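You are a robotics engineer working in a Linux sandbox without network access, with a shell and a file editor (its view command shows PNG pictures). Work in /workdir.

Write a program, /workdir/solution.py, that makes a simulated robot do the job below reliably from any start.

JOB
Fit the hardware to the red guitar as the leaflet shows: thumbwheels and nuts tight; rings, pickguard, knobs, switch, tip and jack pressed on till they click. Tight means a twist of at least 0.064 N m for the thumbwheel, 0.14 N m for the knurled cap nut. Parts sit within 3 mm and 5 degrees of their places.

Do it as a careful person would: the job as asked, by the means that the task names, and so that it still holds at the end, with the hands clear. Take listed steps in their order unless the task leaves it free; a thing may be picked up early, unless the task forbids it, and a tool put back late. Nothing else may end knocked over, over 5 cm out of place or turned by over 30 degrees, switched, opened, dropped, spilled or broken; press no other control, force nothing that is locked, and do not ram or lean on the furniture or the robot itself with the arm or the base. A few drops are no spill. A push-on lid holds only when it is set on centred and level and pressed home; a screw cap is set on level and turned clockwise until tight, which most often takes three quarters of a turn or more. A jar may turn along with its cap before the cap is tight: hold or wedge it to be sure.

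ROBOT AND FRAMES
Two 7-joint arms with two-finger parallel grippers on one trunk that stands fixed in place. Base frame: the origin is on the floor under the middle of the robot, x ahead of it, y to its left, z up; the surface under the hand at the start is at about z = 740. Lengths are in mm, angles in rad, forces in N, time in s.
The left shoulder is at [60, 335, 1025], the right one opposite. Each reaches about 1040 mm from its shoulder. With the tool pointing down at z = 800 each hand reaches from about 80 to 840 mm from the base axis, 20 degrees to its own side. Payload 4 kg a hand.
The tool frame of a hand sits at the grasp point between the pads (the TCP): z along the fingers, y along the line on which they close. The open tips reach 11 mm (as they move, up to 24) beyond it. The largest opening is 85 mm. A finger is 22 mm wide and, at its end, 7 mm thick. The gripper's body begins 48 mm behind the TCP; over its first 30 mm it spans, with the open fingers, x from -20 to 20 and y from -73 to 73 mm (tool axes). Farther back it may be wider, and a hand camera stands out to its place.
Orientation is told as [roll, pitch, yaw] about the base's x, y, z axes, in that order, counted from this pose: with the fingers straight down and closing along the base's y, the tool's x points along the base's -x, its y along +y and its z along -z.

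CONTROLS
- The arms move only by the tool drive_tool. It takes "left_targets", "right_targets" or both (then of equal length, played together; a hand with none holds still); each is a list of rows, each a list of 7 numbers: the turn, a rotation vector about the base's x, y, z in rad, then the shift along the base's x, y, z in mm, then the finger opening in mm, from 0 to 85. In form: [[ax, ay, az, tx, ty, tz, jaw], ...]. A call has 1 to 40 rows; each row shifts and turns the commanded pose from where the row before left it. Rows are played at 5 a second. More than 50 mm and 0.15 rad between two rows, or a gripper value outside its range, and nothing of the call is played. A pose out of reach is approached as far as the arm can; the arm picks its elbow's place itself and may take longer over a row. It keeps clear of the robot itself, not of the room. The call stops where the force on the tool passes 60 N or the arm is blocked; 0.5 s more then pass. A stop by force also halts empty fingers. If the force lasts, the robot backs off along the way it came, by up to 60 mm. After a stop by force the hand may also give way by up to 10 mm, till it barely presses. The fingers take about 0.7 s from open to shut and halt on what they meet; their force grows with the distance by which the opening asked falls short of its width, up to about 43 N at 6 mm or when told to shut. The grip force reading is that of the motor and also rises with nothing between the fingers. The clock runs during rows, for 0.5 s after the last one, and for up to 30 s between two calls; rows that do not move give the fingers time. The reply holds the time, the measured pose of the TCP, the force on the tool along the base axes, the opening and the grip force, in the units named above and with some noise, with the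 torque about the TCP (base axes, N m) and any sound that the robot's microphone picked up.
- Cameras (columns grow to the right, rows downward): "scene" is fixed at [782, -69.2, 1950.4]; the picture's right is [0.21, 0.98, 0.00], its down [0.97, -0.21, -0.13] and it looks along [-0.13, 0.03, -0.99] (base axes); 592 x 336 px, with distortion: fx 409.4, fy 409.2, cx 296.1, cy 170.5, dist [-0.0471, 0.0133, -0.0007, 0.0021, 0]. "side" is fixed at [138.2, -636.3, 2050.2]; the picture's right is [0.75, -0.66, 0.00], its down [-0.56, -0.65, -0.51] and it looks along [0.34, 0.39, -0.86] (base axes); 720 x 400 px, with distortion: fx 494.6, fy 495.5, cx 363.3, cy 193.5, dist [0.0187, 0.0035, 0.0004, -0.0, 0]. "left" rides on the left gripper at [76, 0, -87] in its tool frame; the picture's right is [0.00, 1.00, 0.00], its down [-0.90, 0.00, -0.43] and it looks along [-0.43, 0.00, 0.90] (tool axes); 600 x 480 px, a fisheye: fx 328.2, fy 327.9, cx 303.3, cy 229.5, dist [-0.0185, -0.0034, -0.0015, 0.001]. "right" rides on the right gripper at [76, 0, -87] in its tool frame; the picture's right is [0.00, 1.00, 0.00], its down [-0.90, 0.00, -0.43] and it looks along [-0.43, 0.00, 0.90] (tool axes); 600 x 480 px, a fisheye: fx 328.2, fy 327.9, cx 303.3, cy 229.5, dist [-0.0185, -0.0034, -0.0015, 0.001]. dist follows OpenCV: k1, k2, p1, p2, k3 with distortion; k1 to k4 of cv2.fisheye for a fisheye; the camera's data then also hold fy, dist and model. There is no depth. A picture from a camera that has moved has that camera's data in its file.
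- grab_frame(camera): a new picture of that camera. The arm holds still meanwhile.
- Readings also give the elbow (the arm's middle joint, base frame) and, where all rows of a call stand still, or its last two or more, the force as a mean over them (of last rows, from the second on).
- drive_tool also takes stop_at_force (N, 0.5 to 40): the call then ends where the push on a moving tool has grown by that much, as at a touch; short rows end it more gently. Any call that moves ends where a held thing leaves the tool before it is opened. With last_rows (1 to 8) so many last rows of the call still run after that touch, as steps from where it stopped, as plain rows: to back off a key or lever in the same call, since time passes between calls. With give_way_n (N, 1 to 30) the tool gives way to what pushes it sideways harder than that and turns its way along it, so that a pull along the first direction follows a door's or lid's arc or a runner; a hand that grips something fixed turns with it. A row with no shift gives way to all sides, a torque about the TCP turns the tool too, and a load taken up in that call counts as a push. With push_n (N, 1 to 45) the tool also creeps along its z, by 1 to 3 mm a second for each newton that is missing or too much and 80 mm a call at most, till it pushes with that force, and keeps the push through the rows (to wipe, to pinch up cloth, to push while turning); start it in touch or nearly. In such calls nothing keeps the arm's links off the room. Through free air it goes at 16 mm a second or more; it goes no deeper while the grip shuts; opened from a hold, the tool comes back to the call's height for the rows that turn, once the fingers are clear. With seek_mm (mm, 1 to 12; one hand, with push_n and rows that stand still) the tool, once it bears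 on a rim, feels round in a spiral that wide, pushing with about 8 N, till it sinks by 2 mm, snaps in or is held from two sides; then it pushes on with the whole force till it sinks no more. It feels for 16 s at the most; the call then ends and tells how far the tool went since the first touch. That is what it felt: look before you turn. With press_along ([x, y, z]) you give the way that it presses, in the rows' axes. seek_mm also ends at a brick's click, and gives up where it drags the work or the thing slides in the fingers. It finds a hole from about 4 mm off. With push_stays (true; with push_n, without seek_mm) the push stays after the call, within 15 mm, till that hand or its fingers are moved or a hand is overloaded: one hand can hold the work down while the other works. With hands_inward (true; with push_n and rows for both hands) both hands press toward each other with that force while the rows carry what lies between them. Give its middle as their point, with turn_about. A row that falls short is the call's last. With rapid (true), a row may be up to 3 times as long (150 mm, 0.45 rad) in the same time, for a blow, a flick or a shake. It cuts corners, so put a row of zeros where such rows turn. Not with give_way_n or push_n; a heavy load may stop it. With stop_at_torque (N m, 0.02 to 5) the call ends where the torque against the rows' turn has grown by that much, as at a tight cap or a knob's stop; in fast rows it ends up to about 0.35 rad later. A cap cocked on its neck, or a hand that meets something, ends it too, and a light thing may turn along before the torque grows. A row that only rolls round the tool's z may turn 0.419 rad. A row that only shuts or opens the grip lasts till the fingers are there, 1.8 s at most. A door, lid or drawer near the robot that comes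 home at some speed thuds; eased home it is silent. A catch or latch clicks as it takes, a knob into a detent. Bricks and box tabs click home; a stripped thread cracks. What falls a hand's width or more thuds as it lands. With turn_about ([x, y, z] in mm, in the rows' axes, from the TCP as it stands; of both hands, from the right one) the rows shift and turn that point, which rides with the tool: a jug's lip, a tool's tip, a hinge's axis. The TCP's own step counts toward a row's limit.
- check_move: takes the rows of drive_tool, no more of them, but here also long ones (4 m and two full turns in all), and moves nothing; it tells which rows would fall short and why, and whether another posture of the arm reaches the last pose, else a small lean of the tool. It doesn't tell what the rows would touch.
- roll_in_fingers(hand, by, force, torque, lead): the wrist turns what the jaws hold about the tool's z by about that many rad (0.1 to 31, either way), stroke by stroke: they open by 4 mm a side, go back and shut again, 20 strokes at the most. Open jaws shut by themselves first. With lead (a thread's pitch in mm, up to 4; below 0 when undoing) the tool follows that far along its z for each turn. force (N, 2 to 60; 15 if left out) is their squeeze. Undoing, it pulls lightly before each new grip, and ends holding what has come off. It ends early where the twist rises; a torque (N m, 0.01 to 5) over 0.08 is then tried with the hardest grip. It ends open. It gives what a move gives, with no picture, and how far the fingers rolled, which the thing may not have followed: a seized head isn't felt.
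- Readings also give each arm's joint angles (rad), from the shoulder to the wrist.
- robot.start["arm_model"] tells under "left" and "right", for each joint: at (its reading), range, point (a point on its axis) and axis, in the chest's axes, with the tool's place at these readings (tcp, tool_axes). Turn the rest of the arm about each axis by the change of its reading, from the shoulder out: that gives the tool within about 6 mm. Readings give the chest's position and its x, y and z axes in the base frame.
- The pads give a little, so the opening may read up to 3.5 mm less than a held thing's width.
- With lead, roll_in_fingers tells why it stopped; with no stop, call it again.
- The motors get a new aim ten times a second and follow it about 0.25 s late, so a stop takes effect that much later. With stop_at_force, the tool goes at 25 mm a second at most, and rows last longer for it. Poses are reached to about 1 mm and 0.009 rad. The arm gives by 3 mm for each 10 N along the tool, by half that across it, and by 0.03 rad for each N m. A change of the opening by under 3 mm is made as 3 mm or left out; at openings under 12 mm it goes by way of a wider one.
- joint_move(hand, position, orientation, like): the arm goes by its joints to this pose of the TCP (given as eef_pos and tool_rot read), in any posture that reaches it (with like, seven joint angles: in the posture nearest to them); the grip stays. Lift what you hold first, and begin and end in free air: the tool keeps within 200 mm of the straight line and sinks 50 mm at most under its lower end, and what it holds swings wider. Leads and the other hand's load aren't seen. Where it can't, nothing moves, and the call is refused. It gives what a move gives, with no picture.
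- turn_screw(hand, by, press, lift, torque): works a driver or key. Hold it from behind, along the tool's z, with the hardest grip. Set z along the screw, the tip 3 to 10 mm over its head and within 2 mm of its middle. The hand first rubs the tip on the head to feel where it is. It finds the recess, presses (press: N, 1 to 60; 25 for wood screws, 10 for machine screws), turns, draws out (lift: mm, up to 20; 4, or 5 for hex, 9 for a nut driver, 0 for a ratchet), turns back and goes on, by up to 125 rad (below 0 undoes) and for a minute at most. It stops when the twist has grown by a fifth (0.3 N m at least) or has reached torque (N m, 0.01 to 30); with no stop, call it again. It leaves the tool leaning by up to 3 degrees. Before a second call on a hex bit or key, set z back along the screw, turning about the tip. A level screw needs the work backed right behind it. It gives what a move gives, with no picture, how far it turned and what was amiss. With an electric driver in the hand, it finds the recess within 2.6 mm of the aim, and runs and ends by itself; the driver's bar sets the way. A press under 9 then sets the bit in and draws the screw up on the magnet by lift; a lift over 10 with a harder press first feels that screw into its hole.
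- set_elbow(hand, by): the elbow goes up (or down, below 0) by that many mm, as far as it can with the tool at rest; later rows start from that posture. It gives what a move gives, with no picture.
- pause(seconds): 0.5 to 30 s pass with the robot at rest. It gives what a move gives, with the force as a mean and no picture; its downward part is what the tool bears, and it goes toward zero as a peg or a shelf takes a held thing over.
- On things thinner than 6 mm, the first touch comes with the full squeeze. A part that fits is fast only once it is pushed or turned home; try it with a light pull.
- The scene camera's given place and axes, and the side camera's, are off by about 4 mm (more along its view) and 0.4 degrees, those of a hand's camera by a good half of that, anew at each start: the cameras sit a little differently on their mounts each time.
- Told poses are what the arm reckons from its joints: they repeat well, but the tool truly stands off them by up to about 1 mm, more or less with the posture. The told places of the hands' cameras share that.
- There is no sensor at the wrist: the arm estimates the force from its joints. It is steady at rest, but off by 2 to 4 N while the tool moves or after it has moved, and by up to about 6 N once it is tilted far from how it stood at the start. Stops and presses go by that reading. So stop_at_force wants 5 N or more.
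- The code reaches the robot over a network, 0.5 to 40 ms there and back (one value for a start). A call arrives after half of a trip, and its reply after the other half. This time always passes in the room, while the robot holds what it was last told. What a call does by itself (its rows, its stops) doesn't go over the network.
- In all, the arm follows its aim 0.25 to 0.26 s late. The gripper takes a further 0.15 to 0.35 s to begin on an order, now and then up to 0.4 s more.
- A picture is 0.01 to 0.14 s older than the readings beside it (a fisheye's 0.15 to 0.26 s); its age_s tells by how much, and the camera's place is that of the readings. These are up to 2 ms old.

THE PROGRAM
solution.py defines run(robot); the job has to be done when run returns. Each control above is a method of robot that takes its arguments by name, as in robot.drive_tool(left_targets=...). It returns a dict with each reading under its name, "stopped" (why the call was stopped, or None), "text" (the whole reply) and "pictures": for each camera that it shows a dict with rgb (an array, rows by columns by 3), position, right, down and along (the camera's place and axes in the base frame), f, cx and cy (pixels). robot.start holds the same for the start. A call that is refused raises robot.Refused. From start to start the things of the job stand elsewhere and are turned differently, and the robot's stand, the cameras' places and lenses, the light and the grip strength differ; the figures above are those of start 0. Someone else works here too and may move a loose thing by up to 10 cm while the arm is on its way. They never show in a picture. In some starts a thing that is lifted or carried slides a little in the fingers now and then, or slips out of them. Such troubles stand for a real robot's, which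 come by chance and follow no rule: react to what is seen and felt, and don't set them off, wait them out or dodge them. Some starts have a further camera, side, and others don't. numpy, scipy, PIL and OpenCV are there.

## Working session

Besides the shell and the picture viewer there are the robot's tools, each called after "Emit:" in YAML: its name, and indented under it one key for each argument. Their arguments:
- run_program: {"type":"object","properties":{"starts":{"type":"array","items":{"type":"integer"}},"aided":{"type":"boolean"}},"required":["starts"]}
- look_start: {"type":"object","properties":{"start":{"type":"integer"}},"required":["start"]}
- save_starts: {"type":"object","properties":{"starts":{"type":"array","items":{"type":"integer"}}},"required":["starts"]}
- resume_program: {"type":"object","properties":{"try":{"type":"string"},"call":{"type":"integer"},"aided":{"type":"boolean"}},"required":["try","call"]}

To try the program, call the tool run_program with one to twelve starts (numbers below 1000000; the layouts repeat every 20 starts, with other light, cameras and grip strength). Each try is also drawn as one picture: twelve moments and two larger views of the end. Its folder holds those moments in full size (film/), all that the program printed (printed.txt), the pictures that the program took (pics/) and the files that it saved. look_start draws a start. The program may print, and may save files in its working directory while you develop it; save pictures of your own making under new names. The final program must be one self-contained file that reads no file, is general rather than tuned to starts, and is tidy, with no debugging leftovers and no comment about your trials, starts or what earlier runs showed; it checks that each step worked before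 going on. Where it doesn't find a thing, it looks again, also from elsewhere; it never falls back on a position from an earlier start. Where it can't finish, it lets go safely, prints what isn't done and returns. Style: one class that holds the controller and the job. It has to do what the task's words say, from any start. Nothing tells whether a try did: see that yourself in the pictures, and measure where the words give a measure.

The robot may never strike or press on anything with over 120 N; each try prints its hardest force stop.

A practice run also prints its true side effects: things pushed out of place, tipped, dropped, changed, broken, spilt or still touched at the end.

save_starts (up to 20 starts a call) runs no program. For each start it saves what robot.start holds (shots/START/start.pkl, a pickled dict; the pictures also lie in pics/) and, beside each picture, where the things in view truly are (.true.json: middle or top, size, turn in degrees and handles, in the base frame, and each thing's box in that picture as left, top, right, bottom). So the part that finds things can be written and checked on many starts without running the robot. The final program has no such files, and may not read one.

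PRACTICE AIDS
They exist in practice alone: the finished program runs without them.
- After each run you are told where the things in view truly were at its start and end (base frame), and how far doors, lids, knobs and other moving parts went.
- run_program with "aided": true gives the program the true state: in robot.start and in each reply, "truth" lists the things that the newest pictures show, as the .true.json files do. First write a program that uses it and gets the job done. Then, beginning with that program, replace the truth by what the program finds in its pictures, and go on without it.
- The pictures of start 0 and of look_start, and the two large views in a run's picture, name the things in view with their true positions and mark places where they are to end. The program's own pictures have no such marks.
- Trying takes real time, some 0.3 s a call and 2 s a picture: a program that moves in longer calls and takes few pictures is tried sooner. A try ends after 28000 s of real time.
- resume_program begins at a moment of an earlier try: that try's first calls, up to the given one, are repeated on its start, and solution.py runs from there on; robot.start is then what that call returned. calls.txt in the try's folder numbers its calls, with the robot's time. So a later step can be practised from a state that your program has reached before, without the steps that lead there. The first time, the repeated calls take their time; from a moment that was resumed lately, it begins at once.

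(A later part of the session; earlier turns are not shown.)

View /workdir/start0/pics/000_side.png

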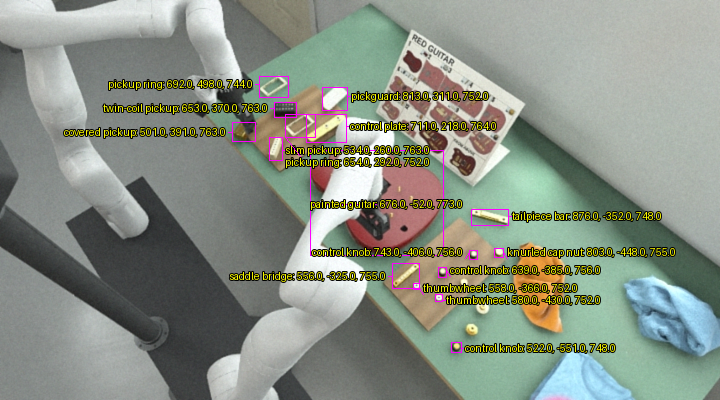

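```bash
cd /workdir && cat mont.py prep.py; ls v | head -80; cat shots/0/pics/*scene.true.json | head -c 1500; cat runs/016_start13/printed.txt | tail -40
```

```text
import cv2,glob,numpy as np,sys
def mont(ims,cols,out,flip=False):
    h=max(i.shape[0] for i in ims); w=max(i.shape[1] for i in ims)
    ims=[cv2.copyMakeBorder(i[::-1,::-1] if flip else i,0,h-i.shape[0],0,w-i.shape[1],cv2.BORDER_CONSTANT) for i in ims]
    while len(ims)%cols: ims.append(np.zeros_like(ims[0]))
    cv2.imwrite(out,np.vstack([np.hstack(ims[j:j+cols]) for j in range(0,len(ims),cols)]))
from dev import *
import sys,time
out={}
for s in range(20,40):
    d=glob.glob('runs/01[89]_start%d'%s)[0]
    L=pickle.load(open(d+'/log.pkl','rb')); T=pickle.load(open(d+'/truth.pkl','rb'))
    V=[]
    for h in SIDE:
        l=[p for p in L if p['cam']==h]
        vs=[make_view(p) for p in l]
        told=inverse(l[0]['tool'])@l[0]['pose']
        m,sh=camera_mount([v for v,p in zip(vs,l) if p['tag']=='side'],told,l[-1]['jaw'])
        print(s,h,round(sh,2),(m[:3,3]-told[:3,3]).round(1),end=' | ')
        for p in l: p['pose']=p['tool']@m
    print()
    pickle.dump((L,T),open('v/survey%d.pkl'%s,'wb'))
a.png
b.png
c.png
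ch29.png
cols.pkl
found20.pkl
found21.pkl
found22.pkl
found23.pkl
found24.pkl
found25.pkl
found26.pkl
found27.pkl
found28.pkl
found29.pkl
found30.pkl
found31.pkl
found32.pkl
found33.pkl
found34.pkl
found35.pkl
found36.pkl
found37.pkl
found38.pkl
found39.pkl
scenes0.png
scenes10.png
survey20.pkl
survey21.pkl
survey22.pkl
survey23.pkl
survey24.pkl
survey25.pkl
survey26.pkl
survey27.pkl
survey28.pkl
survey29.pkl
survey30.pkl
survey31.pkl
survey32.pkl
survey33.pkl
survey34.pkl
survey35.pkl
survey36.pkl
survey37.pkl
survey38.pkl
survey39.pkl
{"time_s": 0.0, "things": [{"name": "painted guitar", "centre": [676.0, -52.0, 773.0], "size": [415.0, 320.0, 67.0], "yaw": -89.0, "tilt": 0, "foot_top_z": [740.0, 807.0], "box": [217, 136, 371, 253]}, {"name": "covered pickup", "centre": [501.0, 391.0, 763.0], "size": [38.0, 70.0, 30.0], "yaw": 115.0, "tilt": 0, "foot_top_z": [748.0, 778.0], "box": [412, 87, 439, 115]}, {"name": "twin-coil pickup", "centre": [653.0, 370.0, 763.0], "size": [38.0, 70.0, 30.0], "yaw": -128.0, "tilt": 0, "foot_top_z": [748.0, 778.0], "box": [419, 138, 443, 165]}, {"name": "slim pickup", "centre": [534.0, 260.0, 763.0], "size": [18.0, 70.0, 30.0], "yaw": -54.0, "tilt": 0, "foot_top_z": [748.0, 778.0], "box": [374, 110, 397, 131]}, {"name": "control plate", "centre": [711.0, 218.0, 764.0], "size": [150.0, 32.0, 33.0], "yaw": 0.0, "tilt": 0, "foot_top_z": [748.0, 781.0], "box": [375, 155, 396, 207]}, {"name": "saddle bridge", "centre": [556.0, -325.0, 755.0], "size": [14.0, 90.0, 14.0], "yaw": -90.0, "tilt": 0, "foot_top_z": [748.0, 761.0], "box": [187, 153, 198, 184]}, {"name": "tailpiece bar", "centre": [876.0, -352.0, 748.0], "size": [19.0, 106.0, 17.0], "yaw": -148.0, "tilt": 0, "foot_top_z": [740.0, 757.0], "box": [188, 263, 220, 295]}, {"name": "pickup ring",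 "centre": [692.0, 498.0, 744.0], "size": [47.0, 90.0, 8.0], "yaw": -87.0, "tilt": 0, "foot_top_z": [740.0, 748.0], "box": [461, 140, 485, 173]}, {"name": "pickup ring", "centre": [654.0, 292.0, 752.0], "size": [47.0, 90.0, 8.0], "yaw": -   press14[87.4, -111.3, 8.7] 1058.7 F [-2.9, -1.6, 13.9] w 21.6 
   press18[87.0, -111.3, 8.0] 1060.6 F [-3.9, -2.1, 16.6] w 21.6 {'heard': 'snap'}
   open 1063.6 F [-0.9, -1.3, -1.0] w 28.3 
      truth [  87.2 -111.9   16.5] -56.0 0 [792.0, 809.0]
      truth [  37.  -110.8   16.3] 66.0 0 [792.0, 809.0]
control knob at [ 489.2 -227.   748. ] 0.74
   grip 1075.8 F [-0.9, 0.1, -0.5] w 21.6 
   held shift [ 0.1  -0.9  -0.08] [ 0.001 -0.007  0.   ] 0.71 guitar [ 0.34  0.33 -0.22] 0.48
   held shift [ 0.05 -0.06 -0.12] [ 0.001 -0.003  0.   ] 0.65 guitar [ 0.11  0.13 -0.16] 0.46
   down[138.2, -110.7, 19.1] 1083.6 F [-0.3, -0.1, -2.5] w 21.6 {'stopped': 'stopped in row 3 (right h'}
   press6[138.1, -110.7, 19.1] 1085.5 F [-1.6, -1.9, 7.4] w 21.6 
   press10[138.1, -110.6, 19.1] 1087.5 F [-1.9, -2.4, 10.0] w 21.6 
   press14[138.0, -110.6, 19.0] 1089.4 F [-2.6, -3.3, 14.9] w 21.6 
   press18[137.4, -111.1, 11.5] 1091.3 F [-1.6, -0.2, 5.0] w 21.6 
   press22[137.3, -111.0, 11.0] 1093.2 F [-3.5, -2.6, 21.8] w 21.6 
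   press26[137.4, -111.7, 4.0] 1095.1 F [-5.6, -5.2, 25.4] w 21.6 {'heard': 'snap'}
   open 1098.4 F [-1.9, -0.4, 0.2] w 29.1 
      truth [  87.7 -112.3   16.9] -56.0 0 [792.0, 809.0]
      truth [  37.5 -111.2   16.8] 66.0 0 [792.0, 809.0]
      truth [ 137.7 -112.4   17. ] -61.0 0 [792.0, 809.0]
jack at [ 490.4 -368.1  748. ] 0.66
   grip 1112.1 F [-0.5, -0.8, -0.1] w 15.7 
   held shift [-0.29 -0.27 -0.11] [-0.    -0.018 -0.   ] 0.56 guitar [-1.96  0.27  0.01] 0.49
   held shift [-0.16 -0.07 -0.09] [ 0.002 -0.008 -0.   ] 0.56 guitar [ 0.17 -0.05  0.12] 0.49
   down[169.9, -39.8, -14.7] 1121.6 F [-1.9, 0.9, 0.4] w 15.7 {'stopped': 'stopped in row 11 (right '}
   press6[169.7, -39.6, -14.8] 1123.5 F [-2.6, -0.3, 6.8] w 15.7 
   press10[169.5, -39.7, -14.9] 1125.4 F [-3.1, -0.7, 9.5] w 15.7 
   press14[169.5, -39.6, -15.0] 1127.3 F [-4.1, -0.2, 13.7] w 15.7 
   press18[169.7, -40.3, -15.9] 1129.3 F [-5.9, -3.2, 17.0] w 15.7 {'heard': 'snap'}
   open 1132.5 F [-1.0, -0.5, -1.3] w 24.1 
switch at [ 582.  -213.8  748. ] 0.71
   grip 1144.5 F [0.3, -1.4, -1.0] w 15.7 
   held shift [0.03 0.25 0.04] [ 0.004  0.007 -0.   ] 0.6 guitar [-0.28  0.51 -0.25] 0.58
   held shift [-0.08 -0.04 -0.01] [ 0.002 -0.003  0.   ] 0.6 guitar [ 0.03 -0.65 -0.31] 0.56
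   down[-130.1, 92.3, -14.4] 1155.4 F [-1.4, -1.6, -2.0] w 15.7 {'stopped': 'stopped in row 12 (right '}
   press6[-130.7, 92.2, -14.6] 1157.3 F [-3.2, -3.9, 5.7] w 15.7 
   press10[-130.8, 92.3, -14.7] 1159.3 F [-4.3, -5.1, 9.5] w 15.7 
   press14[-130.7, 92.5, -14.8] 1161.2 F [-5.3, -5.1, 13.1] w 15.7 
   press18[-130.0, 92.0, -16.0] 1163.1 F [-6.7, -7.1, 17.7] w 15.7 {'heard': 'snap'}
   open 1166.6 F [-1.0, -1.3, -0.8] w 23.2 
```

```bash
cd /workdir && grep -h "roll" runs/0{08,09,10,11,12}_start13/printed.txt | cut -c1-330 | head -24; ls runs/016_start13 runs/016_start13/pics | head -30; head -5 runs/016_start13/calls.txt | cut -c1-200; tail -3 runs/016_start13/calls.txt | cut -c1-300
```

```text
   roll 137.0 [477.8, -20.1, 811.0] [-0.017, 0.0, 0.34] F [-0.3, 0.0, -1.6] T [0.02, -0.15, 0.09] w 25.5 0.1 {'fingers rolled': '14.137', 'strokes': '6'}
   roll 158.8 [477.7, -20.1, 811.0] [0.012, 0.002, -3.053] F [-1.0, -2.0, -0.8] T [0.31, -0.25, 0.03] w 25.5 0.0 {'stopped': 'the twist at the wrist rose to the torque asked for', 'fingers rolled': '0.035', 'strokes': '2'}
runs/016_start13:
calls.txt
film
film.png
log.pkl
pics
printed.txt
s12.pkl
s16.pkl
s20.pkl
s24.pkl
s4.pkl
s8.pkl
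solution.py

runs/016_start13/pics:
371_left.json
371_left.png
379_left.json
379_left.png
381_left.json
381_left.png
389_left.json
389_left.png
395_right.json
395_right.png
404_right.json
404_right.png
406_right.json
406_right.png
1 1.8 s drive_tool
2 1.8 s grab_frame
3 3.3 s drive_tool
4 3.3 s grab_frame
5 4.9 s drive_tool
475 1168.1 s drive_tool
476 1168.1 s grab_frame
477 1168.9 s drive_tool
```

```bash
cd /workdir && grep -h "roll" runs/0*_start13/printed.txt | cut -c1-250 | head -30; grep -h "stopped" runs/0*/printed.txt | sed 's/.*stopped/stopped/' | cut -c1-140 | sed 's/[0-9.]\+/N/g' | sort | uniq -c | sort -rn | head
```

```text
   roll 67.9 [483.0, -19.9, 819.6] [-0.003, 0.004, -2.876] F [-0.4, 1.9, -2.2] w 4.5 36.6 {'stopped': 'the grip shut on nothing', 'fingers rolled': '5.411', 'strokes': '2'}
fingers rolled: 5.411
   roll 129.5 [480.4, -21.1, 819.7] [0.002, -0.004, 0.258] F [-0.3, -0.5, -0.6] w 12.9 0.0 {'fingers rolled': '12.584', 'strokes': '7'}
   roll 199.1 [480.4, -21.4, 819.9] [0.002, -0.014, 0.249] F [0.0, -1.2, -0.7] w 12.9 0.1 {'fingers rolled': '12.566', 'strokes': '5'}
   roll 268.4 [479.9, -21.6, 820.6] [-0.003, -0.014, 0.248] F [0.7, 0.6, -1.2] w 12.9 0.1 {'fingers rolled': '12.566', 'strokes': '5'}
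   roll 298.0 [407.0, -15.4, 830.8] [0.002, 0.0, -1.203] F [-0.4, 1.0, -1.0] w 0.0 30.8 {'stopped': 'the jaws are shut, and hold nothing', 'fingers rolled': '0.0', 'strokes': '0'}
fingers rolled: 0.0
   roll 300.0 [407.0, -15.4, 830.8] [0.002, 0.0, -1.203] F [-0.5, 0.9, -1.0] w 0.0 31.9 {'stopped': 'the jaws are shut, and hold nothing', 'fingers rolled': '0.0', 'strokes': '0'}
   roll 302.0 [407.0, -15.4, 830.8] [0.002, 0.0, -1.203] F [-0.5, 1.0, -1.1] w 0.0 31.2 {'stopped': 'the jaws are shut, and hold nothing', 'fingers rolled': '0.0', 'strokes': '0'}
   roll 304.0 [407.0, -15.4, 830.8] [0.002, 0.0, -1.203] F [-0.6, 1.0, -1.2] w 0.0 31.2 {'stopped': 'the jaws are shut, and hold nothing', 'fingers rolled': '0.0', 'strokes': '0'}
   roll 137.0 [477.8, -20.1, 811.0] [-0.017, 0.0, 0.34] F [-0.3, 0.0, -1.6] T [0.02, -0.15, 0.09] w 25.5 0.1 {'fingers rolled': '14.137', 'strokes': '6'}
   roll 158.8 [477.7, -20.1, 811.0] [0.012, 0.002, -3.053] F [-1.0, -2.0, -0.8] T [0.31, -0.25, 0.03] w 25.5 0.0 {'stopped': 'the twist at the wrist rose to the torque asked for', 'fingers rolled': '0.035', 'strokes': '2'}
   roll[70.0, -36.8, 0.6] 253.0 F [-0.8, -0.7, -1.6] w 25.5 {'fingers rolled': '17.977', 'strokes': '6'}
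   roll[70.1, -37.3, 0.2] 275.4 F [-0.7, 0.5, -1.7] w 26.0 {'stopped': 'the twist at the wrist rose to the torque asked for', 'fingers rolled': '0.716', 'strokes': '3'}
   roll[116.9, 40.0, 16.6] 429.9 F [-0.1, -0.1, -1.2] w 31.1 {'fingers rolled': '17.977', 'strokes': '6'}
   roll[117.6, 41.1, 16.6] 510.4 F [-1.2, -0.3, -2.0] w 31.6 {'fingers rolled': '14.818', 'strokes': '7'}
   roll[116.7, 40.7, 17.0] 539.5 F [0.7, -0.7, -1.5] w 31.1 {'stopped': 'the twist at the wrist rose to the torque asked for', 'fingers rolled': '4.049', 'strokes': '4'}
   roll[115.0, -40.5, 15.8] 631.1 F [-0.7, -1.0, -0.8] w 31.6 {'fingers rolled': '17.977', 'strokes': '6'}
   roll[115.6, -40.8, 12.9] 703.3 F [-0.4, -2.0, -1.8] w 31.6 {'fingers rolled': '16.581', 'strokes': '6'}
   roll[114.6, -41.7, 12.6] 738.2 F [0.6, 0.1, -1.1] w 31.6 {'stopped': 'the twist at the wrist rose to the torque asked for', 'fingers rolled': '3.194', 'strokes': '4'}
     11 stopped in row N (right hand): the force on the tool changed by as much as was asked; the commanded pose now lies on the row's line, as far
      5 stopped in row N (right h'}
      5 stopped in row N (right '}
      4 stopped': 'the twist at the wrist rose to the torque asked for', 'fingers rolled': 'N', 'strokes': 'N'}
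      4 stopped': 'the jaws are shut, and hold nothing', 'fingers rolled': 'N', 'strokes': 'N'}
      4 stopped in row N (left ha'}
      3 stopped in row N (left h'}
      2 stopped in row N (right hand)': "the force on the tool changed by as much as was asked; the commanded pose now lies on the row's line, as fa
      1 stopped: the jaws are shut, and hold nothing
      1 stopped: the grip shut on nothing
```

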